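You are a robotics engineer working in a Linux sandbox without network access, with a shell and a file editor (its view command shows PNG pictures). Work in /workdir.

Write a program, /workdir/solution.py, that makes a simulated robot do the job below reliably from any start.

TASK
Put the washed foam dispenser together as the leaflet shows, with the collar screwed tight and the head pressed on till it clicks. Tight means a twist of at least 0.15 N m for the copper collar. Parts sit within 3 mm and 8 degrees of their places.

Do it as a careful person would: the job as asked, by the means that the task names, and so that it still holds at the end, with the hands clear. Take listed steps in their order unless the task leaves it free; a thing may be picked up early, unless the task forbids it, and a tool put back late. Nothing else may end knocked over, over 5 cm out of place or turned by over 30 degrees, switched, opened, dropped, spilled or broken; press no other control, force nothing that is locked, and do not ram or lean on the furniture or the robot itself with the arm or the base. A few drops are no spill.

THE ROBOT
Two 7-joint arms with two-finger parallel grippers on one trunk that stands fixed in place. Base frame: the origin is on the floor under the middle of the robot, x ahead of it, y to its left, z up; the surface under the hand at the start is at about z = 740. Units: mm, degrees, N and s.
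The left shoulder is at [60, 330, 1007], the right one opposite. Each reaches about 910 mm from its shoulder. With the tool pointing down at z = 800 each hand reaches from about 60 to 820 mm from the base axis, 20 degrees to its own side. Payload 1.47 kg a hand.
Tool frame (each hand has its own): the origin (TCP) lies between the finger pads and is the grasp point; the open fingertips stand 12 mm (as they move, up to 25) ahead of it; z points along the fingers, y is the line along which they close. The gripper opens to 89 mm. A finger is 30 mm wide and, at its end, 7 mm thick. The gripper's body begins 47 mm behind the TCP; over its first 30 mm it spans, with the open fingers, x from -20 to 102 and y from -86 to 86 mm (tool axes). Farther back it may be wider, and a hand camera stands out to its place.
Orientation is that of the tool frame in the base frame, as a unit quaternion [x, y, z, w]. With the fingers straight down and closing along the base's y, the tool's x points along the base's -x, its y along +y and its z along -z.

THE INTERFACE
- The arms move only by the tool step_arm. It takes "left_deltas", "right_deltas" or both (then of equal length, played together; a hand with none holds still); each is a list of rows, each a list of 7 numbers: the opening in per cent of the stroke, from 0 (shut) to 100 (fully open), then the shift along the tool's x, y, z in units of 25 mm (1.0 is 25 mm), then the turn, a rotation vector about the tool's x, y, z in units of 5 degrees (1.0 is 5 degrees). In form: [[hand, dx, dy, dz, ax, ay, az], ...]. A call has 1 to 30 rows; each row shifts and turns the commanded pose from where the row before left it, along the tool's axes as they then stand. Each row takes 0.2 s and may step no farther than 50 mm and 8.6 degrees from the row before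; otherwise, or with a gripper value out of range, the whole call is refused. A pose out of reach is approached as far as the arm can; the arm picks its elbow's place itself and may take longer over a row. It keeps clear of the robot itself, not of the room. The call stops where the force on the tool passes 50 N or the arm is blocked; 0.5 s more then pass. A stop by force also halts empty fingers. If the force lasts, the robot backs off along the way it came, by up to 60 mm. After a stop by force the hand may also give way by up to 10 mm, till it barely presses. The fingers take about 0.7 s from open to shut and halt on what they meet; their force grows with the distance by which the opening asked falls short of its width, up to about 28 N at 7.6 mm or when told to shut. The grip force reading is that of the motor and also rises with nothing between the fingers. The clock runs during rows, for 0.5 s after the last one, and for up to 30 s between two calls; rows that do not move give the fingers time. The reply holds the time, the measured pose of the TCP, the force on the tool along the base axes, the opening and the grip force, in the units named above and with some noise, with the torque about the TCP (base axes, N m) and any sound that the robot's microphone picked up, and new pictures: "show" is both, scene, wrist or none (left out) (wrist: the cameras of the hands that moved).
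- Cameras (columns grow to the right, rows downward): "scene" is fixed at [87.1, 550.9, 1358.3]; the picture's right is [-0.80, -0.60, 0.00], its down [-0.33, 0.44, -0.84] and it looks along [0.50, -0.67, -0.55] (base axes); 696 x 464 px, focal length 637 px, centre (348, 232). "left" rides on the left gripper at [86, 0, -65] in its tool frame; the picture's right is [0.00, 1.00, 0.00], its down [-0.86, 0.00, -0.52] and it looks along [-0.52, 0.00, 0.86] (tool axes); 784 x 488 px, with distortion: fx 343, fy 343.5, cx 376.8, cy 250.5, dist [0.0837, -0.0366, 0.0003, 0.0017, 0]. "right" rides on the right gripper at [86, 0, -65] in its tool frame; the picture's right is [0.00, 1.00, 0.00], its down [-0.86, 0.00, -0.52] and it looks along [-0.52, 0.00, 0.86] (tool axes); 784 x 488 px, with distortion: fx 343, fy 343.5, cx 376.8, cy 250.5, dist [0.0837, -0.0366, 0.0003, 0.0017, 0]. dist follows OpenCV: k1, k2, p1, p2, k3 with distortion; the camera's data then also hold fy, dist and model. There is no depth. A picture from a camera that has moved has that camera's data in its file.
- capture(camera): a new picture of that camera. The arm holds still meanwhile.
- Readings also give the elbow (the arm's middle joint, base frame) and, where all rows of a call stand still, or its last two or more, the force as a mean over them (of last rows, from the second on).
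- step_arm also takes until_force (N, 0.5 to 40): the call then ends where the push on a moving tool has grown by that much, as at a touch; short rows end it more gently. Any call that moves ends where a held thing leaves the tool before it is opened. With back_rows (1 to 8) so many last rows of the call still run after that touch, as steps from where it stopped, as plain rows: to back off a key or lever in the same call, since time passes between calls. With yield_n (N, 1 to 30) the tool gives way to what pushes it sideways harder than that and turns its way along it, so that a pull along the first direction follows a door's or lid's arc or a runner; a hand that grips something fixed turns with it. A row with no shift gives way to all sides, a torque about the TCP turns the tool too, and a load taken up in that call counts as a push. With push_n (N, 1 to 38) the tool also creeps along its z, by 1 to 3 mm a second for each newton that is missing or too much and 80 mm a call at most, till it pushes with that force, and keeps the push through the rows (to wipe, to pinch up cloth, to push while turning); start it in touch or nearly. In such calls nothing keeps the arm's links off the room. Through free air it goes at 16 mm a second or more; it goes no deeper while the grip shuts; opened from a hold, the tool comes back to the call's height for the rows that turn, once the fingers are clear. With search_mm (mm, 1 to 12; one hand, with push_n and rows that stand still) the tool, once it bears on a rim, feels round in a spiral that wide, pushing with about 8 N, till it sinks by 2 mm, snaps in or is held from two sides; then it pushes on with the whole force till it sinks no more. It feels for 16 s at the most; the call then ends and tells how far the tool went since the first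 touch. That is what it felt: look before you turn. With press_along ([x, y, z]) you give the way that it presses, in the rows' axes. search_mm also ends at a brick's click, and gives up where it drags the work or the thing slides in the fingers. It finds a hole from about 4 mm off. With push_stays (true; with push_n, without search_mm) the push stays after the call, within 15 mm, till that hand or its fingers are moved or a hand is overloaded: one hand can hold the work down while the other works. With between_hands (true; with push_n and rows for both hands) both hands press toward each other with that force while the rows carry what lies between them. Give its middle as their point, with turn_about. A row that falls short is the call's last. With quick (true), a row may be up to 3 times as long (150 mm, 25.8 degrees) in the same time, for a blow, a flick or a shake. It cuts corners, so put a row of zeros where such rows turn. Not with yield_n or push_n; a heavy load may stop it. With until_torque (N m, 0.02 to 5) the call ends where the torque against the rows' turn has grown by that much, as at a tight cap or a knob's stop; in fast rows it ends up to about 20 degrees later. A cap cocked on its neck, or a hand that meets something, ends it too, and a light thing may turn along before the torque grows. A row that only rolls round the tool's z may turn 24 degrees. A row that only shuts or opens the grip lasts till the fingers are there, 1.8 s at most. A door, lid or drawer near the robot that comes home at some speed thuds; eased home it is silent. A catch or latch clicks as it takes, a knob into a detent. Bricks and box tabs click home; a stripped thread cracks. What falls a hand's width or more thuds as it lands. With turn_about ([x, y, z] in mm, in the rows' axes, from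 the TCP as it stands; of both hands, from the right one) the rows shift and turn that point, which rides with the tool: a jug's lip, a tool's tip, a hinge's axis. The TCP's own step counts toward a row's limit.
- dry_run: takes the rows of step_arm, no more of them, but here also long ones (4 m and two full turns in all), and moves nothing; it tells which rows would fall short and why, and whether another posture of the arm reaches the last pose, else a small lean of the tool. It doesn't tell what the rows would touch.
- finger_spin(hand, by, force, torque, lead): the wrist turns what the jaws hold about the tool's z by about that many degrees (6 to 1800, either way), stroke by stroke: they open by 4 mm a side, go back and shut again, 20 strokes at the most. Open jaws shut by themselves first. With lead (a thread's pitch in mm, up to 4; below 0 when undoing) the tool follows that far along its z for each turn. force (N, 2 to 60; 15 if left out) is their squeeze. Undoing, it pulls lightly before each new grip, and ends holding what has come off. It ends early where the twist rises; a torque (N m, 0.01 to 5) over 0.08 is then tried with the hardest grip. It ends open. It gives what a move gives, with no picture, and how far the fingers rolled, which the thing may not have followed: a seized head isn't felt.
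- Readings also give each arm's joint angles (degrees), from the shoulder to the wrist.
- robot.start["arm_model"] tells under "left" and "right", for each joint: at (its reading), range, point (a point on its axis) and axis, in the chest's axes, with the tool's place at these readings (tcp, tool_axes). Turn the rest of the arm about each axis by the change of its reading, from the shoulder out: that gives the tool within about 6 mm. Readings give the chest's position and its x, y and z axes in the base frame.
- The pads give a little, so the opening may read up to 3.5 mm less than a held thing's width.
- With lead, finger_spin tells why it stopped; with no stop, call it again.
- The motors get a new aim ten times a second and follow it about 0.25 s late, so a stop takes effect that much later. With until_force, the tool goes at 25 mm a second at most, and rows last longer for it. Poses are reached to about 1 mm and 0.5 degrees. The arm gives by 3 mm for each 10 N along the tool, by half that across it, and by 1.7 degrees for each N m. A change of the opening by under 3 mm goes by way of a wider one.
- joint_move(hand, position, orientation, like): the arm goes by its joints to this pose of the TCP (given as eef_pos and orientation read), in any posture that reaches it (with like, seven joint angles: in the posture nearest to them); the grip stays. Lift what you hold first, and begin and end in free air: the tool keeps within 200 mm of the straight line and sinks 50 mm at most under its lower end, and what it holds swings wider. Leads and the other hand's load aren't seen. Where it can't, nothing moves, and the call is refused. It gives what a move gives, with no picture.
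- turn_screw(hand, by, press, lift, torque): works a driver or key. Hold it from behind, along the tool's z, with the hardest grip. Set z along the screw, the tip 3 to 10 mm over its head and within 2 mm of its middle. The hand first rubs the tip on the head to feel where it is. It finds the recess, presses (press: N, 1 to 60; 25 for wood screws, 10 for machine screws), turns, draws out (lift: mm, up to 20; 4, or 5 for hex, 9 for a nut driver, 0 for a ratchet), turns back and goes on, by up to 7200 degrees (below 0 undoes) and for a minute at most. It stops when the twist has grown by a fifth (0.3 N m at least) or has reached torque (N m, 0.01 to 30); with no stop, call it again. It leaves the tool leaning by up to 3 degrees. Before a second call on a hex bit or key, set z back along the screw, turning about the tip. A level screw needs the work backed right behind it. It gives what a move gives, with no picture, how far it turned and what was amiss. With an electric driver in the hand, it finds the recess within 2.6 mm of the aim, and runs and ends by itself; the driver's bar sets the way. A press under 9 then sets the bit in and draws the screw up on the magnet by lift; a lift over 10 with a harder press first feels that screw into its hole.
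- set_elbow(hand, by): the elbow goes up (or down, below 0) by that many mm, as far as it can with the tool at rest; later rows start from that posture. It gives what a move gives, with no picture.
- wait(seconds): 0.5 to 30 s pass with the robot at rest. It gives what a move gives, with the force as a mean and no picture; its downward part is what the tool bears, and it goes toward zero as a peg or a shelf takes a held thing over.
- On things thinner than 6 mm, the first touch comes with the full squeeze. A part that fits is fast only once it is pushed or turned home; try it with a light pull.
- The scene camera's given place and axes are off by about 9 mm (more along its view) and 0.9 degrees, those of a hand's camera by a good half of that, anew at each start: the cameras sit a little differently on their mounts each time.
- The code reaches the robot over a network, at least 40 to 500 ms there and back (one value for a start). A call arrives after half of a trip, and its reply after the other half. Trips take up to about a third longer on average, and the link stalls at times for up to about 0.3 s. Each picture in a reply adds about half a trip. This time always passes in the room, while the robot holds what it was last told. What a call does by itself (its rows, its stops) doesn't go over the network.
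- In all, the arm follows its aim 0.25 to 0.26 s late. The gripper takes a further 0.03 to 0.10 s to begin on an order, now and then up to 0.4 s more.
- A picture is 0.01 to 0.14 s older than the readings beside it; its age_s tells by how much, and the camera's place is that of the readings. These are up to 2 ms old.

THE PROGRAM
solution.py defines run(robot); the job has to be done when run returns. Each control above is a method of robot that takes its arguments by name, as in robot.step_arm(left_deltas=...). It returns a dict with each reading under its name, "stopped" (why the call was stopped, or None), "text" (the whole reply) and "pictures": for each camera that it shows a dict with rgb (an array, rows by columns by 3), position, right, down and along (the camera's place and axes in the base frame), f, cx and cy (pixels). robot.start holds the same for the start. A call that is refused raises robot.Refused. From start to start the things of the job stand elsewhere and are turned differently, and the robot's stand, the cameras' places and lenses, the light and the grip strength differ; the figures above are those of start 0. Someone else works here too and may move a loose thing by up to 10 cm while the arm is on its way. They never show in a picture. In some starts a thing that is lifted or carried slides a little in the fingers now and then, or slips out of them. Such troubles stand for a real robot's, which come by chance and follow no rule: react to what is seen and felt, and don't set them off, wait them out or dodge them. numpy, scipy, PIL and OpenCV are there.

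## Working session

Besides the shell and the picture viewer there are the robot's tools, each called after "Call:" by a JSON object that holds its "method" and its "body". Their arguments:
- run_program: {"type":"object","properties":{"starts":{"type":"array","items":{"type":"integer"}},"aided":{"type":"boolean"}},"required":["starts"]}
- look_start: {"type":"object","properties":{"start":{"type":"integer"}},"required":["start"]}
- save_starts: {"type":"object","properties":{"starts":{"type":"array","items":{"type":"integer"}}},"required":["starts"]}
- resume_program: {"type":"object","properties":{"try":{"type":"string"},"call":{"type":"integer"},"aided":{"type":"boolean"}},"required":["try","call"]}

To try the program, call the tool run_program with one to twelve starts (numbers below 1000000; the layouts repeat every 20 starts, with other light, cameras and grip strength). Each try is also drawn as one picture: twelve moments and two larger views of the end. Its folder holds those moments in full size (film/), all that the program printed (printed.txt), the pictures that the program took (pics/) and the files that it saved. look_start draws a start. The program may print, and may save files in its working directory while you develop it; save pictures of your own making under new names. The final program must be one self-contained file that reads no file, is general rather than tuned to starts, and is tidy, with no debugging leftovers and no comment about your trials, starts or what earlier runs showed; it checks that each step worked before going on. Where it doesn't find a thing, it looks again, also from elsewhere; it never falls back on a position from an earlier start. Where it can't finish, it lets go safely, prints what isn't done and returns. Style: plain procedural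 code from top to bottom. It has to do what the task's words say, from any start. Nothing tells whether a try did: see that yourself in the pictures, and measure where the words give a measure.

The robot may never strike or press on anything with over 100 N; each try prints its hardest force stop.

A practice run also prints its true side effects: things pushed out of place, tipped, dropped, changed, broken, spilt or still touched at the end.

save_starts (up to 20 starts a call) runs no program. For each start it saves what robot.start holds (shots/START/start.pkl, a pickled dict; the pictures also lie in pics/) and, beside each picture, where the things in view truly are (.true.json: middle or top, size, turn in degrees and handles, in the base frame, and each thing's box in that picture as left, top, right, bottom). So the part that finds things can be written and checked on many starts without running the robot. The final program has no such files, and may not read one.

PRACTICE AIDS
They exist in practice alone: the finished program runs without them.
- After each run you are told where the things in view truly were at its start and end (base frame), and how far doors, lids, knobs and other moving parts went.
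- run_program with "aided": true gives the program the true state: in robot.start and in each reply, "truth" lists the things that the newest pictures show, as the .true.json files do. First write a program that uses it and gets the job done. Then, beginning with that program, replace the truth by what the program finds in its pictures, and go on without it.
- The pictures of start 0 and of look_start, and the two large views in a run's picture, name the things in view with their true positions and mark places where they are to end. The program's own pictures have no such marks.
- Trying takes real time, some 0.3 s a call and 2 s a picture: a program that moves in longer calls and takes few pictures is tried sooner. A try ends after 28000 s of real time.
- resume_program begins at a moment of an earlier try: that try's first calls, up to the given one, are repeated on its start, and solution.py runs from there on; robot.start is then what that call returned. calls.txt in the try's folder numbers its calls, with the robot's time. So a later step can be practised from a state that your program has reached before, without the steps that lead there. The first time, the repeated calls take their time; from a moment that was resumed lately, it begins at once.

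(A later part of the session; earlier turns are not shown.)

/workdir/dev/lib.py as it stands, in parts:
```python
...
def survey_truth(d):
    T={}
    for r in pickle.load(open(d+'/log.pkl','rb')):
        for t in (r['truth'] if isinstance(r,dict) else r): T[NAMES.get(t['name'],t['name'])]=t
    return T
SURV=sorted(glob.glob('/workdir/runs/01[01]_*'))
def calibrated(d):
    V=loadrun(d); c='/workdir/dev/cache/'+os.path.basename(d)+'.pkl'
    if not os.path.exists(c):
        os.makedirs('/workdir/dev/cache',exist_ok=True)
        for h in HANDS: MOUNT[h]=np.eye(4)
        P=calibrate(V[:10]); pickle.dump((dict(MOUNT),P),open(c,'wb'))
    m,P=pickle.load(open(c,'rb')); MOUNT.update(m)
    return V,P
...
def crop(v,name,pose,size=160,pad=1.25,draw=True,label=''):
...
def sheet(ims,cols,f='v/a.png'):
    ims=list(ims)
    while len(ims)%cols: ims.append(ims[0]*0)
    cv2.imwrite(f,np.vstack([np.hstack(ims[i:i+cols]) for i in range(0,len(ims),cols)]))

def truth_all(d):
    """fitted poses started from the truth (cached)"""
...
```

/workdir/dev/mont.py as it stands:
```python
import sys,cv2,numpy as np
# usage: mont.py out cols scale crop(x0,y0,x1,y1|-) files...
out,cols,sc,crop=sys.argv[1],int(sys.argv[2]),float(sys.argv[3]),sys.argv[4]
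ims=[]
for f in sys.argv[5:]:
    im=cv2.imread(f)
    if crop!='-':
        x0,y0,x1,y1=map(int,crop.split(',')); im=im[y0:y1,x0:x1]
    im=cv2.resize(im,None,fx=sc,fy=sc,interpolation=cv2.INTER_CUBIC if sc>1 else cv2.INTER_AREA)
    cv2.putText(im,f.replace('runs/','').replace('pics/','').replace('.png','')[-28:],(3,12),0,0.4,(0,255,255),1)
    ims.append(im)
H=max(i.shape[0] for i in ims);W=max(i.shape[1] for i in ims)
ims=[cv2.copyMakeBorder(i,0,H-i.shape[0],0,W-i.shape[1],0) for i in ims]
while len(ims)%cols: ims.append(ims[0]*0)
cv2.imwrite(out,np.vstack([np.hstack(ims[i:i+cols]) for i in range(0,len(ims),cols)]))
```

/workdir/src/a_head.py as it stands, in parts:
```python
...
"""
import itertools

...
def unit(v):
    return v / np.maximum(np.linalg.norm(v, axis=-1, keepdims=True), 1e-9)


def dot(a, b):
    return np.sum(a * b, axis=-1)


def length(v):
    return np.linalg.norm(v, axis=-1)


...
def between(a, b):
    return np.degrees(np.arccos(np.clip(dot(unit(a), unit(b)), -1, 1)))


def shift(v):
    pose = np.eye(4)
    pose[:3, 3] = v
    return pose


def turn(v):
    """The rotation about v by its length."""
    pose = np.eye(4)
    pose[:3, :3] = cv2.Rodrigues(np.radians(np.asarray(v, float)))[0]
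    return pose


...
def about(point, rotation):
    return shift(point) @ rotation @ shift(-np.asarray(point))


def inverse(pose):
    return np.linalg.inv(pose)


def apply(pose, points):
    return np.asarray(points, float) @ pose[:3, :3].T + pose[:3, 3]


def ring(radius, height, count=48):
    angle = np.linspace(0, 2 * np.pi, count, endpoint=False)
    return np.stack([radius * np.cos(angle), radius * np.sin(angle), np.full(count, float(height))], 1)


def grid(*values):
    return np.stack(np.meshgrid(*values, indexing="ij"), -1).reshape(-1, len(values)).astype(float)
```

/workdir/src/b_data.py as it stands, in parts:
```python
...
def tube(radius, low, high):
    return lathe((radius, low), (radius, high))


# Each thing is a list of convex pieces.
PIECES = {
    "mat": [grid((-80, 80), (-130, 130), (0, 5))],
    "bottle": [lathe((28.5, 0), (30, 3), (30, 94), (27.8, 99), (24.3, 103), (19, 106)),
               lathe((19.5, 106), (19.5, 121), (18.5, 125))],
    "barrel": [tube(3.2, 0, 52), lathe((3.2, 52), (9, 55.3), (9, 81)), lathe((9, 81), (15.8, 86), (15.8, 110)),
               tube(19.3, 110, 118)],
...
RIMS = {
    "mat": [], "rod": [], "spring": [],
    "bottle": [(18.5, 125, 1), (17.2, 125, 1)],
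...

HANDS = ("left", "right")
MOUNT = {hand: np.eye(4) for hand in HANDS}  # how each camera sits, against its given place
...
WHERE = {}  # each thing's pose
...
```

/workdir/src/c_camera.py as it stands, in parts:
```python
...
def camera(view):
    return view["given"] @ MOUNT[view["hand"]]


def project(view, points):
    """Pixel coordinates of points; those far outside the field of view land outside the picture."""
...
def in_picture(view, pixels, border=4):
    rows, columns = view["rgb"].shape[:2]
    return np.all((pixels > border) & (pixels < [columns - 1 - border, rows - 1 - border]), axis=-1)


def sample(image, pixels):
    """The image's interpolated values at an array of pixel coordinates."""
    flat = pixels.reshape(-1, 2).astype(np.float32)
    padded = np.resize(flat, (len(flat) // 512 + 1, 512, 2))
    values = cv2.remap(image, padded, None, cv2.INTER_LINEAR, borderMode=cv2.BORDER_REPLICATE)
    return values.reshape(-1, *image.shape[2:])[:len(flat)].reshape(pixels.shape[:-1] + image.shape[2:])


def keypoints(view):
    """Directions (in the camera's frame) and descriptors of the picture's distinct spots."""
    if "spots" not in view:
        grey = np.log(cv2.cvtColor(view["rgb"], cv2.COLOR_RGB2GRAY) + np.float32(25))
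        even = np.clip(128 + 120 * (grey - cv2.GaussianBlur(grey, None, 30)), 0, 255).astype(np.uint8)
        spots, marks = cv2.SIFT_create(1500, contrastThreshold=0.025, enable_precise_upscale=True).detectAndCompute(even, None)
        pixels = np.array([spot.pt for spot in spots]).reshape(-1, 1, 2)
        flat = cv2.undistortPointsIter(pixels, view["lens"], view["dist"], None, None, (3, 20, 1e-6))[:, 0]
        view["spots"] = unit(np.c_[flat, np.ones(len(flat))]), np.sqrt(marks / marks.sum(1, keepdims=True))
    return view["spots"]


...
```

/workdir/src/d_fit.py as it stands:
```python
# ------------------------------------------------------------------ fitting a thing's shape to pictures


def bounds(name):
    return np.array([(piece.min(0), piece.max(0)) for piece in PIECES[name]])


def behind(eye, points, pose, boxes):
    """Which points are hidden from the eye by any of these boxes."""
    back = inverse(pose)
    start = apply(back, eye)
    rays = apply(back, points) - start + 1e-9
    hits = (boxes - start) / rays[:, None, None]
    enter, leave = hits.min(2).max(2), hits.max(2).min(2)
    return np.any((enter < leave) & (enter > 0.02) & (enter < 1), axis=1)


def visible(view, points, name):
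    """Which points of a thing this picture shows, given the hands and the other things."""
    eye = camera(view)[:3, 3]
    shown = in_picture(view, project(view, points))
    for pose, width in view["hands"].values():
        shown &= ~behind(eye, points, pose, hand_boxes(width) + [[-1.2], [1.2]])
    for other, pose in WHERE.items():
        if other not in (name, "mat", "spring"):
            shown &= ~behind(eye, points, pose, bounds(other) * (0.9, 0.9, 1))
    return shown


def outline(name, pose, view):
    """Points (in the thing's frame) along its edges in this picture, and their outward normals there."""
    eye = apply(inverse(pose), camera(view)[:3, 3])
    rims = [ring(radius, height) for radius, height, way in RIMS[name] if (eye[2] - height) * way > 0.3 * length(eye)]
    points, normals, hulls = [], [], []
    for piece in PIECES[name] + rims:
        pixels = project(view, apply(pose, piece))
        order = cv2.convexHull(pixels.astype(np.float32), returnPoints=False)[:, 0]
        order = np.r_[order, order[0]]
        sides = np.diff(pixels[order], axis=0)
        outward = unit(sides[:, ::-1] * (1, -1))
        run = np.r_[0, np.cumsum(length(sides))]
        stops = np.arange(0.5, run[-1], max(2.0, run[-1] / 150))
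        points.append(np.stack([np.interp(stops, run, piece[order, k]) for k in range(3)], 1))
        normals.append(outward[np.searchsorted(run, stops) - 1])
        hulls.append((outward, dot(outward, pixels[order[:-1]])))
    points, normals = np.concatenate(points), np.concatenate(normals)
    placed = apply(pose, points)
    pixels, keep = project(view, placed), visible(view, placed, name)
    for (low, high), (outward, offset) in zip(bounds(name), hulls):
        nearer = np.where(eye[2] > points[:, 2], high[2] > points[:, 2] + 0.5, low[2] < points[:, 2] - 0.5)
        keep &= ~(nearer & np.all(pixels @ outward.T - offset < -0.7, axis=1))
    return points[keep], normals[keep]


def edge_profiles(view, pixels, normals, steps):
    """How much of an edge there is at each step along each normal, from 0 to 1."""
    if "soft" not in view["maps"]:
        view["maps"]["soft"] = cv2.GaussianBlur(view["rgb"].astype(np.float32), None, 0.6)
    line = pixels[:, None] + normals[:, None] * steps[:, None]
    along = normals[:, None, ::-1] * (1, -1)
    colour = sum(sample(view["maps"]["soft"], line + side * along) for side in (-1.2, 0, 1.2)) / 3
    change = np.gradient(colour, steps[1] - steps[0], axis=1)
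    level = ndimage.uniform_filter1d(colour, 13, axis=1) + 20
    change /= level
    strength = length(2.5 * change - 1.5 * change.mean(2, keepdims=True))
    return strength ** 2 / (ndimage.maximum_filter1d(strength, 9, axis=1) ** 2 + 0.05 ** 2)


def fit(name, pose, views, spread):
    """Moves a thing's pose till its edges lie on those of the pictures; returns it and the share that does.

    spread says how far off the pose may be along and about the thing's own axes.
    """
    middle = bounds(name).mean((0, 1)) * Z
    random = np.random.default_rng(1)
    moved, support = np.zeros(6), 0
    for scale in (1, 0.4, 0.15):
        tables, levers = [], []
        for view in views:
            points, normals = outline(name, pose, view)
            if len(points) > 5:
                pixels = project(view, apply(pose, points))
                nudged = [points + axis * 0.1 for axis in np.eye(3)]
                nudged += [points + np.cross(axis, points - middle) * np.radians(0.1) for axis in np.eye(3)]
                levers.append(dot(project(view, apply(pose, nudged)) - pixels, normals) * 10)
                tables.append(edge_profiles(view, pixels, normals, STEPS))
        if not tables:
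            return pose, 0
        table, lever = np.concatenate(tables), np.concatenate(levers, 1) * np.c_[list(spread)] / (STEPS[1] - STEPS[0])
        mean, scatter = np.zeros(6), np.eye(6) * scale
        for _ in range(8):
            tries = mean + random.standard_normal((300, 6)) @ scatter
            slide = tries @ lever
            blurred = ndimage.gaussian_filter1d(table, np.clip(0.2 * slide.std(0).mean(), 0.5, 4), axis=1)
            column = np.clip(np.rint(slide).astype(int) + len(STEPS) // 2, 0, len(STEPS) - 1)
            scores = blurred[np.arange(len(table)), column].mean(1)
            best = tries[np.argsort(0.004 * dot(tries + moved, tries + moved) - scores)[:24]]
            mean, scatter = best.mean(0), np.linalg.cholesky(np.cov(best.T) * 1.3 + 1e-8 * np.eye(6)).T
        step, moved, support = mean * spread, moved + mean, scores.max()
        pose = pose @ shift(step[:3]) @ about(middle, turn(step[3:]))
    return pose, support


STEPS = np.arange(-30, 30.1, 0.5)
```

View /workdir/v/a.png

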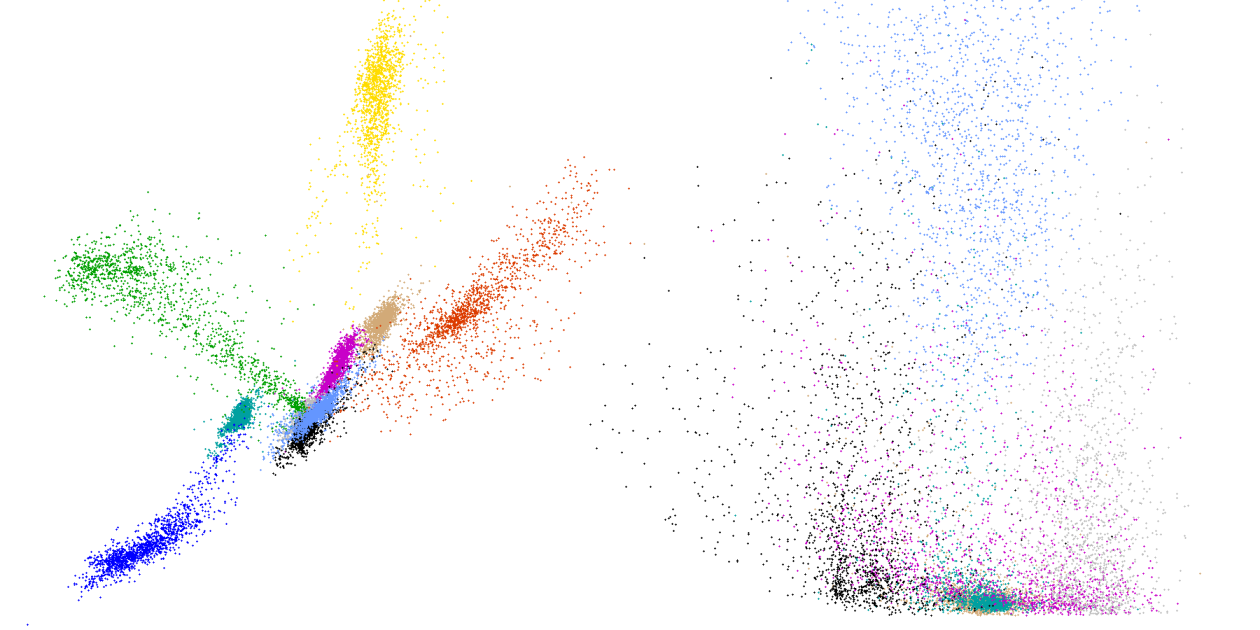

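```bash
cd /workdir && python3 - <<'E'
s=open('src/b_data.py').read()
s=s.replace('''HANDS = (''','''# The ways a thing can come to rest: the tilt of its axis and its turn about that axis.
RESTS = {
    "mat": [(0, 0)], "bottle": [(0, 0)], "barrel": [(87, 0)], "rod": [(0, 0), (92, 0)],
    "piston": [(0, 0), (98, 0), (180, 0)], "screen": [(0, 0), (90, 0)], "spring": [(0, 0), (90, 0)],
    "collar": [(0, 0), (90, 0), (145, 0), (180, 0)], "head": [(0, 0), (79, 75), (79, -75), (180, 0)],
}
TABLE = 740

HANDS = (''')
open('src/b_data.py','w').write(s)
s=open('src/e_find.py').read()
t=s[s.index('def tones'):]
t+='''def likeness(view, name):
    """Per pixel, from 0 to 1: how much it looks like this thing's stuff."""
    if name not in view["maps"]:
        light, red, yellow, fine = np.moveaxis(tones(view), 2, 0)
        margins = {
            "mat": (-red, red + 0.2, yellow + 0.02, 0.22 - yellow),
            "bottle": (red - 0.12, 0.275 - red, yellow - 0.15, yellow - red + 0.02),
            "barrel": (red - 0.02, 0.18 - red, 0.18 - yellow, light / 5),
            "rod": (-0.08 - red, -0.08 - yellow),
            "piston": (yellow - red - 0.35, red - 0.1),
            "screen": (yellow - red - 0.35, 0.05 - red),
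            "collar": (red - 0.6 * yellow - 0.18, red - 0.25),
            "head": (red - 0.01, 0.22 - red, 0.17 - yellow, (-0.1 - light) / 5),
            "spring": (red - 0.01, 0.27 - red, 0.27 - yellow, fine - 0.042),
        }[name]
        view["maps"][name] = np.clip(0.5 + np.min(margins, axis=0) / 0.04, 0, 1)
    return view["maps"][name]


'''
c=open('src/c_camera.py').read()
c=c.replace('def keypoints(',t+'def keypoints(')
open('src/c_camera.py','w').write(c)
f=open('src/d_fit.py').read()
f=f.replace('''def edge_profiles(view, pixels, normals, steps):
    """How much of an edge there is at each step along each normal, from 0 to 1."""''','''def edge_profiles(view, name, pixels, normals):
    """How much of this thing's edge there is at each of the STEPS along each normal, from 0 to 1."""''')
f=f.replace('normals[:, None] * steps[:, None]','normals[:, None] * STEPS[:, None]').replace('steps[1] - steps[0]','STEP').replace('(STEPS[1] - STEPS[0])','STEP')
f=f.replace('''    return strength ** 2 / (ndimage.maximum_filter1d(strength, 9, axis=1) ** 2 + 0.05 ** 2)
''','''    edge = strength ** 2 / (ndimage.maximum_filter1d(strength, 9, axis=1) ** 2 + 0.05 ** 2)
    ending = -7.5 * ndimage.gaussian_filter1d(sample(likeness(view, name), line), 3, axis=1, order=1)
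    return 0.7 * edge + 0.3 * ending
''').replace('edge_profiles(view, pixels, normals, STEPS)','edge_profiles(view, name, pixels, normals)')
f=f.replace('''STEPS = np.arange(-30, 30.1, 0.5)
''','').replace('''to pictures

''','''to pictures

STEP = 0.5  # pixels between the samples across an edge
STEPS = np.arange(-30, 30.1, STEP)

''',1)
f=f.replace('''def behind(''','''def middle(name):
    return Z * bounds(name)[:, 1, 2].max() / 2


def behind(''').replace('''    middle = bounds(name).mean((0, 1)) * Z
''','').replace('points - middle)','points - middle(name))').replace('about(middle,','about(middle(name),')
open('src/d_fit.py','w').write(f)
E
cat > src/e_find.py <<'E'
# ------------------------------------------------------------------ finding things on the table


def core(name):
    """Points well inside a thing."""
    spots = grid((0.3, 0.7), (0.3, 0.7), (0.12, 0.5, 0.88))
    return np.concatenate([low + spots * (high - low) for low, high in bounds(name)])


def resting(name, tilt, roll, yaw):
    """The pose of a thing that rests on the table with its middle over the origin."""
    pose = turn(Z * yaw) @ turn(Y * tilt) @ turn(Z * roll) @ shift(-middle(name))
    return shift(Z * (TABLE - apply(pose, np.concatenate(PIECES[name]))[:, 2].min())) @ pose


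def open_table(view):
    """Per pixel: whether it shows the table's level, with neither a hand nor the leaflet in the way."""
    if "open" not in view["maps"]:
        rows, columns = view["rgb"].shape[:2]
        pixels = grid(np.arange(4, rows, 8), np.arange(4, columns, 8))[:, None, ::-1].copy()
        flat = cv2.undistortPoints(pixels, view["lens"], view["dist"])[:, 0]
        eye, rays = camera(view)[:3, 3], np.c_[flat, np.ones(len(flat))] @ camera(view)[:3, :3].T
        points = eye + rays * (TABLE - eye[2]) / np.minimum(rays[:, 2:], -0.01)
        shown = visible(view, points, ["leaflet"]).reshape(len(range(4, rows, 8)), -1).astype(np.float32)
        view["maps"]["open"] = cv2.resize(cv2.erode(shown, None), (columns, rows))
    return view["maps"]["open"]


def agreement(name, points, views):
    """How much the pictures that show each point look like this thing there."""
    total, count = 0, 0.3
    for view in views:
        pixels = project(view, points)
        shown = sample(open_table(view), pixels) * in_picture(view, pixels)
        total, count = total + shown * sample(likeness(view, name), pixels), count + shown
    return total / np.maximum(count, min(2.3, len(views)))


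def likely_spots(name, views, area):
    """The places in an area (low and high corner) where the thing's colour stands out most."""
    size = {"mat": 70, "bottle": 20, "collar": 14, "barrel": 12, "head": 9, "piston": 7}.get(name, 3.5)
    cell = max(3, size / 4)
    xs, ys = (np.arange(low, high, cell) for low, high in zip(*area))
    strength = np.zeros((len(xs), len(ys)))
    for height in {round(apply(resting(name, *rest, 0), middle(name))[2] / 6) * 6 + 2 for rest in RESTS[name]}:
        level = agreement(name, grid(xs, ys, [height]), views).reshape(strength.shape)
        near, around = (ndimage.gaussian_filter(level, size / cell * k) for k in (0.6, 2))
        strength = np.maximum(strength, near - around)
    peaks = np.argwhere((strength == ndimage.maximum_filter(strength, 9)) & (strength > max(0.06, 0.4 * strength.max())))
    return [np.array([xs[i], ys[j], 0]) for i, j in sorted(peaks, key=lambda peak: -strength[tuple(peak)])]


def guesses(name, spot, views):
    """For each way of resting, the poses near a spot that the thing's colour fills best."""
    for tilt, roll in RESTS[name]:
        turns = name in ("mat", "head") or tilt % 180 > 0
        reach = {"mat": 15, "barrel": 42, "bottle": 9, "head": 9}.get(name, 15 if turns else 6)
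        steps = np.linspace(-reach, reach, 15 if name == "barrel" else 7)
        offsets = spot + grid(steps, steps, [0] if name in ("mat", "bottle") else [0, 5])
        options = []
        for yaw in range(0, 360, 10 if turns else 360):
            pose = resting(name, tilt, roll, yaw)
            points = core(name) * ((2.3, 2.3, 1) if name == "mat" else 1)
            filled = agreement(name, apply(pose, points) + offsets[:, None], views).mean(1)
            options.append((filled.max(), shift(offsets[filled >= 0.98 * filled.max()].mean(0)) @ pose))
        filled, pose = max(options, key=lambda option: option[0])
        yield filled, pose
        if 80 < tilt < 100 and name in ("rod", "piston", "collar"):
            yield filled, about(apply(pose, middle(name)), turn(Z * 180)) @ pose


def mesh_up(pose, views):
    """The screen's pose, turned so that its z points out of the grey mesh end."""
    vote = 0
    for view, way in itertools.product(views, (1, -1)):
        end = apply(pose, [middle("screen") * (1 + way)])
        facing = way * dot(unit(camera(view)[:3, 3] - end[0]), pose[:3, 2])
        if facing > 0.25 and visible(view, end, others("screen"))[0]:
            vote += way * facing * (0.5 - sample(likeness(view, "screen"), project(view, end))[0])
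    return pose if vote >= 0 else pose @ about(middle("screen"), turn(X * 180))


def refine(name, pose, views, slack=1.0):
    """Fits a thing in all its freedoms; returns its pose and how sure the match is, from 0 to 1."""
    spread = {"mat": (12, 12, 0, 0, 0, 6), "bottle": (5, 5, 1, 0, 0, 0), "head": (3, 3, 3, 6, 6, 10),
              "barrel": (3, 3, 5, 5, 5, 0)}.get(name, (3, 3, 3, 7, 7, 0))
    pose, support = fit(name, pose, views, np.array(spread) * slack)
    points, looks = apply(pose, core(name)), [np.zeros(2)]
    for view in views:
        looks.append(sample(likeness(view, name), project(view, points))[visible(view, points, others(name))])
    return pose, support * np.concatenate(looks).mean() ** 0.5


def taken(spot, name):
    """Whether another thing is known to be at this spot of the table."""
    return any(length(apply(WHERE[other], skin(other))[:, :2] - spot[:2]).min() < 5
               for other in others(name) if other != "leaflet")


def find(name, views, area=((140, -520), (800, 560))):
    """Looks for a thing in these pictures; returns its pose and how sure the match is."""
    spots = [spot for spot in likely_spots(name, views, area) if name != "spring" or not taken(spot, name)]
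    options = sorted((option for spot in spots[:4] for option in guesses(name, spot, views)), key=lambda o: -o[0])
    found = [refine(name, pose, views) for filled, pose in options[:6] if filled > 0.7 * options[0][0]]
    if not found:
        return None, 0
    pose, sure = refine(name, max(found, key=lambda match: match[1])[0], views, 0.5)
    return (mesh_up(pose, views) if name == "screen" else pose), sure


def find_leaflet(points):
    """Lays the leaflet's sloping face through the points that were seen above the table."""
    points = points[(points[:, 2] > TABLE + 15) & (points[:, 2] < TABLE + 280) & (points[:, 0] > 300)]
    if len(points) < 30:
        return
    corners = points[np.random.default_rng(1).integers(len(points), size=(300, 3))]
    normals = unit(np.cross(corners[:, 1] - corners[:, 0], corners[:, 2] - corners[:, 0]))
    close = (abs(dot(points - corners[:, :1], normals[:, None])) < 3) & (length(normals) > 0.5)[:, None]
    points = points[close[np.argmax(close.sum(1))]]
    normal = np.linalg.svd(points - points.mean(0), full_matrices=False)[2][2]
    level = unit(np.cross(Z, normal))
    pose = shift(points.mean(0))
    pose[:3, :3] = np.array([normal, level, np.cross(normal, level)]).T
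    low, high = np.percentile(apply(inverse(pose), points)[:, 1], (0.5, 99.5))
    heights = (np.array([TABLE, TABLE + 268]) - pose[2, 3]) / pose[2, 2]
    PIECES["leaflet"] = [grid((-2, 2), (min(low - 25, high - 410), max(high + 25, low + 410)), heights)]
    WHERE["leaflet"] = pose


E
python3 - <<'E'
f=open('/workdir/src/d_fit.py').read()
f=f.replace('''def visible(view, points, name):
    """Which points of a thing this picture shows, given the hands and the other things."""''','''def others(name):
    """The things that can hide this one."""
    return [other for other in WHERE if other not in (name, "mat", "spring")]


def visible(view, points, hiders):
    """Which points this picture shows, given the hands and these things."""''')
f=f.replace('''    for other, pose in WHERE.items():
        if other not in (name, "mat", "spring"):
            shown &= ~behind(eye, points, pose, bounds(other) * (0.9, 0.9, 1))''','''    for other in set(hiders) & set(WHERE):
        shown &= ~behind(eye, points, WHERE[other], bounds(other) * (1 if other == "leaflet" else (0.9, 0.9, 1)))''')
f=f.replace('visible(view, placed, name)','visible(view, placed, others(name))')
f=f.replace('''def behind(''','''@functools.cache
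def skin(name):
    """Points a few mm apart all over a thing."""
    spacing = {"leaflet": 10, "mat": 6, "bottle": 5}.get(name, 3)
    points = []
    for piece, (low, high) in zip(PIECES[name], bounds(name)):
        steps = [np.linspace(a, b, int((b - a) / spacing) + 2) for a, b in zip(low, high)]
        if len(piece) == 8:
            points.append(grid(*steps))
        else:
            radii = np.interp(steps[2], piece[:, 2], length(piece[:, :2]))
            points += [ring(radius, height, int(6.3 * radius / spacing) + 4) for radius, height in zip(radii, steps[2])]
    return np.concatenate(points)


def behind(''')
open('/workdir/src/d_fit.py','w').write(f)
E
sed -i 's/^import itertools/import functools\nimport itertools/' src/a_head.py
cat > dev/tfind.py <<'E'
exec(open('/workdir/dev/lib.py').read())
for d in SURV[int(sys.argv[1])::2]:
    V,P=calibrated(d); T=survey_truth(d); WHERE.clear(); skin.cache_clear(); t=time.time()
    find_leaflet(P); L=apply(WHERE['leaflet'],PIECES['leaflet'][0])
    s='%s leaf %s w%d |'%(d[-7:],(L.mean(0)-T['leaflet']['centre']).round(),np.ptp(PIECES['leaflet'][0][:,1]))
    for n in RESTS:
        p,sure=find(n,V)
        if p is None: s+=' %s NONE'%n; continue
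        WHERE[n]=p
        e=apply(p,middle(n)+X*11*(n=='head'))-T[n]['centre']
        if n=='mat': e[2]=0
        dt=between(p[:3,2],Z)-T[n]['tilt']
        s+=' %s %.2f'%(n[:3],sure)+(' **%s %d**'%(e.round(),dt) if length(e)>2.5 or abs(dt)>3 else '')
    print(s,'t',round(time.time()-t),flush=True)
E
export OMP_NUM_THREADS=1 OPENBLAS_NUM_THREADS=1; (python3 dev/tfind.py 0 & python3 dev/tfind.py 1; wait)
```

```text
_start5 leaf [-22. -18.   1.] w459 | mat 0.71 bot 0.57 bar 0.68 rod 0.70 **[ 1. -1.  2.] 0** pis 0.59 **[1. 1. 1.] 3** scr 0.71 **[ 1. -1.  2.] -5** spr 0.75 col 0.44 hea 0.67 t 13
_start4 leaf [-22.   2.   1.] w439 | mat 0.38 **[  1. -46.   0.] 0** bot 0.57 bar 0.68 rod 0.65 pis 0.57 scr 0.52 spr 0.67 col 0.56 **[ 1. -0. -8.] 178** hea 0.69 t 14
_start9 leaf [-23.   1.   1.] w440 | mat 0.63 bot 0.51 **[ 1. -1.  3.] 0** bar 0.60 **[ 0. -0.  3.] 0** rod 0.60 pis 0.59 **[ 0. -0.  3.] 0** scr 0.56 **[0. 1. 2.] 3** spr 0.63 col 0.45 **[ 2. -1. -9.] 163** hea 0.55 t 12
_start6 leaf [-24.  -5.   1.] w457 | mat 0.67 bot 0.58 **[-1.  0.  3.] 0** bar 0.71 rod 0.68 pis 0.54 **[-1. -0. -3.] -3** scr 0.51 **[-0. -0. -1.] 3** spr 0.69 col 0.48 **[-0.  0. -9.] 178** hea 0.65 t 12
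_start2 leaf [-21.   8.   1.] w436 | mat 0.35 **[  0. -48.   0.] 0** bot 0.48 bar 0.54 rod 0.66 pis 0.59 scr 0.46 spr 0.52 col 0.56 **[ 1.  0. -9.] 175** hea 0.66 t 12
start15 leaf [-23.  -2.   1.] w439 | mat 0.63 bot 0.52 bar 0.65 rod 0.64 pis 0.58 scr 0.78 spr 0.59 col 0.53 **[-0.  0. -9.] 178** hea 0.54 t 11
start21 leaf [-34. -47.   1.] w530 | mat 0.38 **[  0. -68.   0.] 0** bot 0.55 bar 0.67 rod 0.66 piston NONE scr 0.49 spr 0.65 col 0.53 **[ 1. -1. -8.] 176** hea 0.67 t 9
start20 leaf [-22.  23.   1.] w479 | mat 0.38 **[ -0. -60.   0.] 0** bot 0.55 bar 0.70 rod 0.64 pis 0.61 scr 0.46 spr 0.68 col 0.55 **[ 1.  0. -9.] 166** hea 0.65 t 10
start27 leaf [-23.   1.   1.] w438 | mat 0.65 bot 0.54 **[ 0. -1.  3.] 0** bar 0.67 rod 0.64 pis 0.62 scr 0.55 spr 0.65 col 0.49 hea 0.59 t 9
start23 leaf [-22.   4.   1.] w437 | mat 0.34 **[ 0. 59.  0.] 0** bot 0.53 bar 0.69 rod 0.65 pis 0.60 scr 0.54 **[0. 1. 1.] 3** spr 0.65 col 0.48 **[ 0. -0.  0.] -5** hea 0.68 t 10
start32 leaf [-22. -15.   1.] w450 | mat 0.18 **[-25. -11.   0.] 0** bot 0.54 bar 0.64 rod 0.70 **[ 0. -0.  3.] 1** pis 0.55 scr 0.54 spr 0.69 col 0.57 **[ 0. -1. -8.] 179** hea 0.57 t 10
start28 leaf [-22.   4.   1.] w436 | mat 0.67 bot 0.59 bar 0.68 rod 0.64 pis 0.56 scr 0.54 spr 0.66 col 0.54 **[-1.  0. -7.] 179** hea 0.61 t 9
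start36 leaf [-23.   1.   1.] w437 | mat 0.69 bot 0.56 bar 0.61 rod 0.69 pis 0.60 scr 0.59 **[ 1. -1.  1.] 3** spr 0.64 col 0.56 **[ 0. -0. -8.] 178** hea 0.58 t 9
start33 leaf [-23.   7.   1.] w442 | mat 0.66 bot 0.54 bar 0.70 rod 0.69 pis 0.60 scr 0.47 **[-1. -1.  2.] 3** spr 0.74 col 0.50 **[-1. -1. -8.] 165** hea 0.62 t 9
start38 leaf [-23.   5.   1.] w439 | mat 0.36 **[ -1. -42.   0.] 0** bot 0.56 bar 0.68 rod 0.64 pis 0.59 scr 0.44 spr 0.64 col 0.52 **[-1.  0. -9.] 177** hea 0.65 t 9
start37 leaf [-19. -11.   1.] w452 | mat 0.73 bot 0.52 bar 0.70 rod 0.71 **[ 0. -1.  3.] 0** pis 0.61 scr 0.46 spr 0.68 col 0.56 **[ 0. -1. -8.] 176** hea 0.62 t 9
```

```bash
cd /workdir && python3 - <<'E'
exec(open('dev/lib.py').read())
T=survey_truth('runs/011_start21')
for k,t in T.items(): print(k,t['centre'],t['yaw'])
E
python3 dev/mont.py v/a.png 4 0.55 - runs/011_start21/pics/*.png
```

```text
bottle [442.0, 207.0, 802.0] 70.0
barrel [473.0, 13.0, 764.0] 90.0
rod [393.0, 87.0, 778.0] -90.0
spring [503.0, 274.0, 758.0] -11.0
piston [577.0, 0.0, 763.0] 29.0
screen [353.0, -67.0, 756.0] 23.0
collar [588.0, -103.0, 756.0] 31.0
head [395.0, -209.0, 757.0] -34.0
mat [428.0, -18.0, 753.0] -90.0
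leaflet [704.0, 265.0, 873.0] -102.0
```

View /workdir/v/a.png

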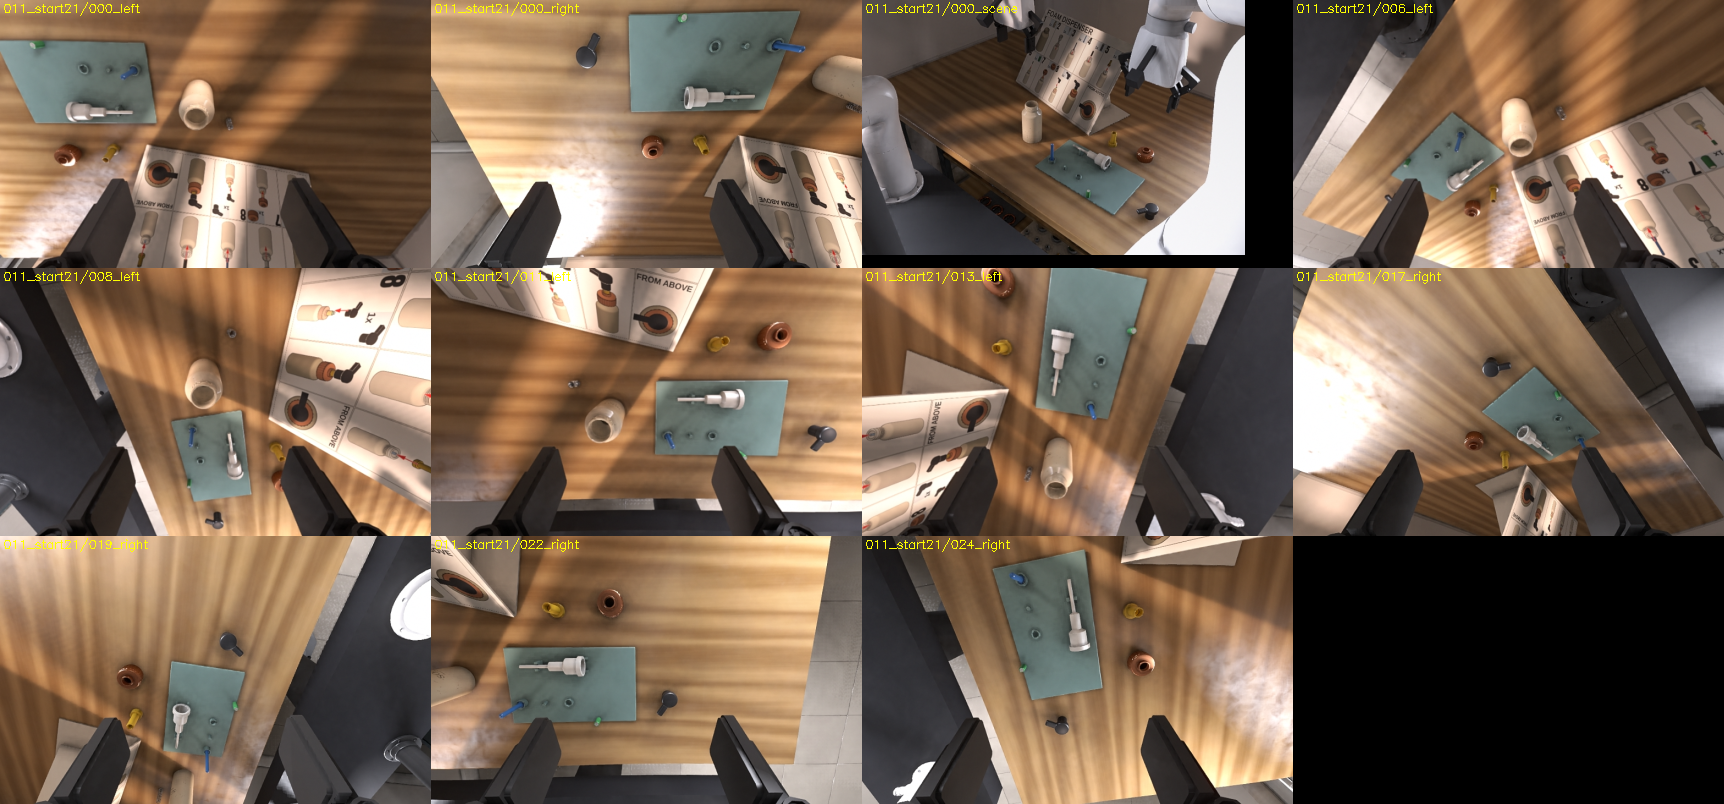

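```bash
cd /workdir && python3 - <<'E'
import re
def sub(f,a,b):
    s=open(f).read(); assert a in s,(f,a); open(f,'w').write(s.replace(a,b))
open('dev/sub.py','w').write('''def sub(f,a,b):
    f='/workdir/src/'+f if '/' not in f else f
    s=open(f).read(); assert s.count(a)>=1,(f,a); open(f,'w').write(s.replace(a,b))
def redef(f,name,new):
    import re
    f='/workdir/src/'+f if '/' not in f else f
    s=open(f).read(); m=re.search(r'^def '+name+r'\\(.*?(?=^\\S|\\Z)',s,re.S|re.M); assert m,(f,name)
    open(f,'w').write(s[:m.start()]+(new.strip('\\n')+'\\n\\n\\n' if new else '')+s[m.end():])
''')
exec(open('dev/sub.py').read())
sub('b_data.py','PIECES = {\n','PIECES = {\n    "leaflet": [grid((-1, 1), (-210, 210), (0, 300))],\n')
sub('b_data.py','"mat": [], "rod"','"leaflet": [], "mat": [], "rod"')
sub('c_camera.py','''            "mat": (-red''','''            "leaflet": (red - 0.02, 0.22 - red, 0.22 - yellow),\n            "mat": (-red''')
sub('e_find.py','''    heights = (np.array([TABLE, TABLE + 268]) - pose[2, 3]) / pose[2, 2]
    PIECES["leaflet"] = [grid((-2, 2), (min(low - 25, high - 410), max(high + 25, low + 410)), heights)]
    WHERE["leaflet"] = pose
''','''    foot = (TABLE - pose[2, 3]) / pose[2, 2]
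    matches = [fit("leaflet", pose @ shift([0, side, foot]), views, (1, 12, 3, 0, 0, 0)) for side in (low + 193, high - 193)]
    WHERE["leaflet"] = max(matches, key=lambda match: match[1].sum())[0]
''')
sub('d_fit.py','''returns it and the share that does.''','''returns it and how well each bit does.''')
sub('d_fit.py','''    moved, support = np.zeros(6), 0
''','''    moved = np.zeros(6)
''')
sub('d_fit.py','return pose, 0\n','return pose, np.zeros(1)\n')
sub('d_fit.py','''            scores = blurred[np.arange(len(table)), column].mean(1)
            best = tries[np.argsort(0.004 * dot(tries + moved, tries + moved) - scores)[:24]]
            mean, scatter = best.mean(0), np.linalg.cholesky(np.cov(best.T) * 1.3 + 1e-8 * np.eye(6)).T
        step, moved, support = mean * spread, moved + mean, scores.max()
''','''            scores = blurred[np.arange(len(table)), column]
            best = np.argsort(0.004 * dot(tries + moved, tries + moved) - scores.mean(1))[:24]
            mean, scatter = tries[best].mean(0), np.linalg.cholesky(np.cov(tries[best].T) * 1.3 + 1e-8 * np.eye(6)).T
        step, moved = mean * spread, moved + mean
''')
sub('d_fit.py','    return pose, support\n','    return pose, scores[best[0]]\n')
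redef('e_find.py','refine','''
def refine(name, pose, views, slack=1.0):
    """Fits a thing in all its freedoms; returns its pose, how sure the match is (0 to 1) and its weight."""
    spread = {"mat": (12, 12, 0, 0, 0, 6), "bottle": (5, 5, 2, 0, 0, 0), "head": (3, 3, 3, 6, 6, 10),
              "barrel": (3, 3, 5, 5, 5, 0)}.get(name, (3, 3, 3, 7, 7, 0))
    pose, edges = fit(name, pose, views, np.array(spread) * slack)
    points, looks = apply(pose, core(name)), [np.zeros(2)]
    for view in views:
        looks.append(sample(likeness(view, name), project(view, points))[visible(view, points, others(name))])
    colour = np.concatenate(looks).mean() ** 0.5
    return pose, edges.mean() * colour, np.sum(edges * colour - 0.15)
''')
redef('e_find.py','find','''
def find(name, views, area=((140, -520), (800, 560))):
    """Looks for a thing in these pictures; returns its pose and how sure the match is."""
    spots = [spot for spot in likely_spots(name, views, area) if name != "spring" or not taken(spot, name)]
    options = sorted((option for spot in spots[:4] for option in guesses(name, spot, views)), key=lambda o: -o[0])
    matches = [refine(name, pose, views) for filled, pose in options[:7] if filled > 0.7 * options[0][0]]
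    matches = [match for match in matches if -5 < lowest(name, match[0]) - TABLE < 13]
    if not matches:
        return None, 0
    pose, sure, _ = refine(name, max(matches, key=lambda match: match[2])[0], views, 0.6)
    return (mesh_up(pose, views) if name == "screen" else pose), sure
''')
sub('e_find.py','''def resting(''','''def lowest(name, pose):
    return apply(pose, np.concatenate(PIECES[name]))[:, 2].min()


def resting(''')
sub('e_find.py','TABLE - apply(pose, np.concatenate(PIECES[name]))[:, 2].min()','TABLE - lowest(name, pose)')
sub('e_find.py','{"mat": 15,','{"mat": 84,')
sub('e_find.py','15 if name == "barrel" else 7','15 if reach > 15 else 7')
sub('dev/tfind.py','skin.cache_clear(); ','')
sub('dev/tfind.py','length(e)>2.5 or abs(dt)>3','length(e)>3.5 or abs(dt)>4')
E
export OMP_NUM_THREADS=1 OPENBLAS_NUM_THREADS=1; (python3 dev/tfind.py 0 & python3 dev/tfind.py 1; wait)
```

```text
Traceback (most recent call last):
  File "/workdir/dev/tfind.py", line 4, in <module>
    find_leaflet(P); L=apply(WHERE['leaflet'],PIECES['leaflet'][0])
    ~~~~~~~~~~~~^^^
  File "/workdir/src/e_find.py", line 132, in find_leaflet
    matches = [fit("leaflet", pose @ shift([0, side, foot]), views, (1, 12, 3, 0, 0, 0)) for side in (low + 193, high - 193)]
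                                                             ^^^^^
NameError: name 'views' is not defined
Traceback (most recent call last):
  File "/workdir/dev/tfind.py", line 4, in <module>
    find_leaflet(P); L=apply(WHERE['leaflet'],PIECES['leaflet'][0])
    ~~~~~~~~~~~~^^^
  File "/workdir/src/e_find.py", line 132, in find_leaflet
    matches = [fit("leaflet", pose @ shift([0, side, foot]), views, (1, 12, 3, 0, 0, 0)) for side in (low + 193, high - 193)]
                                                             ^^^^^
NameError: name 'views' is not defined
```

```bash
cd /workdir && sed -i 's/def find_leaflet(points)/def find_leaflet(points, views)/' src/e_find.py && sed -i 's/find_leaflet(P)/find_leaflet(P,V)/' dev/tfind.py
export OMP_NUM_THREADS=1 OPENBLAS_NUM_THREADS=1; (python3 dev/tfind.py 0 & python3 dev/tfind.py 1; wait)
```

```text
_start5 leaf [-20.   0.   3.] w420 | mat 0.71 bot 0.57 bar 0.68 rod 0.69 pis 0.59 scr 0.71 **[ 1. -1.  2.] -5** spr 0.76 col 0.44 hea 0.67 t 12
_start4 leaf [-21.  -0.   2.] w420 | mat 0.64 bot 0.57 bar 0.68 rod 0.65 pis 0.57 scr 0.52 spr 0.66 col 0.50 hea 0.68 t 12
_start9 leaf [-21.  -2.   3.] w420 | mat 0.62 bot 0.50 **[ 1. -1.  3.] 0** bar 0.60 rod 0.61 pis 0.59 scr 0.56 spr 0.62 col 0.44 hea 0.55 t 10
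_start6 leaf [-21.   4.   2.] w420 | mat 0.67 bot 0.58 bar 0.71 rod 0.68 pis 0.54 scr 0.51 spr 0.68 col 0.46 **[-0.  0. -0.] 4** hea 0.65 t 11
start15 leaf [-21.  -1.   2.] w420 | mat 0.63 bot 0.51 bar 0.65 rod 0.64 pis 0.58 scr 0.78 spr 0.60 col 0.49 hea 0.54 t 11
_start2 leaf [-20.   6.   3.] w420 | mat 0.62 bot 0.49 bar 0.54 rod 0.66 pis 0.59 scr 0.46 spr 0.51 col 0.53 hea 0.67 t 13
start20 leaf [-20.  -0.   2.] w420 | mat 0.64 bot 0.56 bar 0.70 rod 0.64 pis 0.61 scr 0.46 spr 0.68 col 0.51 hea 0.65 t 12
start21 leaf [-21.   4.   3.] w420 | mat 0.69 bot 0.56 bar 0.67 rod 0.67 pis 0.53 scr 0.49 spr 0.66 col 0.50 hea 0.67 t 12
start23 leaf [-20.   1.   1.] w420 | mat 0.65 bot 0.54 bar 0.70 rod 0.65 pis 0.60 scr 0.54 spr 0.65 col 0.48 **[ 0. -0.  0.] -5** hea 0.68 t 12
start27 leaf [-21.  -1.   4.] w420 | mat 0.64 bot 0.53 bar 0.67 rod 0.64 pis 0.62 scr 0.56 spr 0.65 col 0.49 hea 0.59 t 11
start28 leaf [-21.  -1.   2.] w420 | mat 0.67 bot 0.59 bar 0.68 rod 0.65 pis 0.56 scr 0.53 spr 0.67 col 0.50 hea 0.61 t 11
start32 leaf [-22.  -0.   3.] w420 | mat 0.72 bot 0.54 bar 0.64 rod 0.70 pis 0.55 scr 0.55 spr 0.69 col 0.55 hea 0.57 t 12
start33 leaf [-21.  -0.   2.] w420 | mat 0.66 bot 0.54 bar 0.70 rod 0.69 pis 0.60 scr 0.47 spr 0.74 col 0.48 hea 0.62 t 11
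start36 leaf [-21.   1.   3.] w420 | mat 0.68 bot 0.56 bar 0.61 rod 0.69 pis 0.60 scr 0.59 spr 0.64 col 0.50 hea 0.58 t 11
start37 leaf [-20.  -6.   2.] w420 | mat 0.72 bot 0.51 bar 0.70 rod 0.70 pis 0.61 scr 0.46 spr 0.68 col 0.52 hea 0.62 t 11
start38 leaf [-22.   0.   1.] w420 | mat 0.61 bot 0.56 bar 0.69 rod 0.64 pis 0.59 scr 0.46 spr 0.64 col 0.48 hea 0.65 t 11
```

```bash
cd /workdir
cat > dev/t.py <<'E'
exec(open('/workdir/dev/lib.py').read())
V,P,W=truth_all('/workdir/runs/002_start0'); m=W['mat']
if apply(inverse(m),W['rod'][:3,3])[1]<0: m=m@turn(Z*180)
print(apply(inverse(m),W['rod'][:3,3]),apply(inverse(m),apply(W['barrel'],[[0,0,0],[0,0,114]])))
PIECES['mat']=[tube(9.5,5,15)+(-35,105,0),tube(3.5,5,20)+(-35,60,0),tube(9,5,14)+(-35,12,0),grid((37,53),(57,63),(5,26)),grid((29,61),(-36,-12),(5,11))]
ims=[]
for v in V:
    px=project(v,apply(m,[[5,40,10]]))
    if in_picture(v,px,120)[0] and length(camera(v)[:3,3]-m[:3,3])<290: ims.append(crop(v,'mat',m,600,1.0))
print(len(ims)); sheet([(255*(i/255.)**.7).astype(np.uint8) for i in ims[:3]],3)
E
python3 dev/t.py
```

```text
[-35.05 102.32   4.37] [[ 44.79  87.16  25.22]
 [ 44.92 -26.84  24.29]]
7
```

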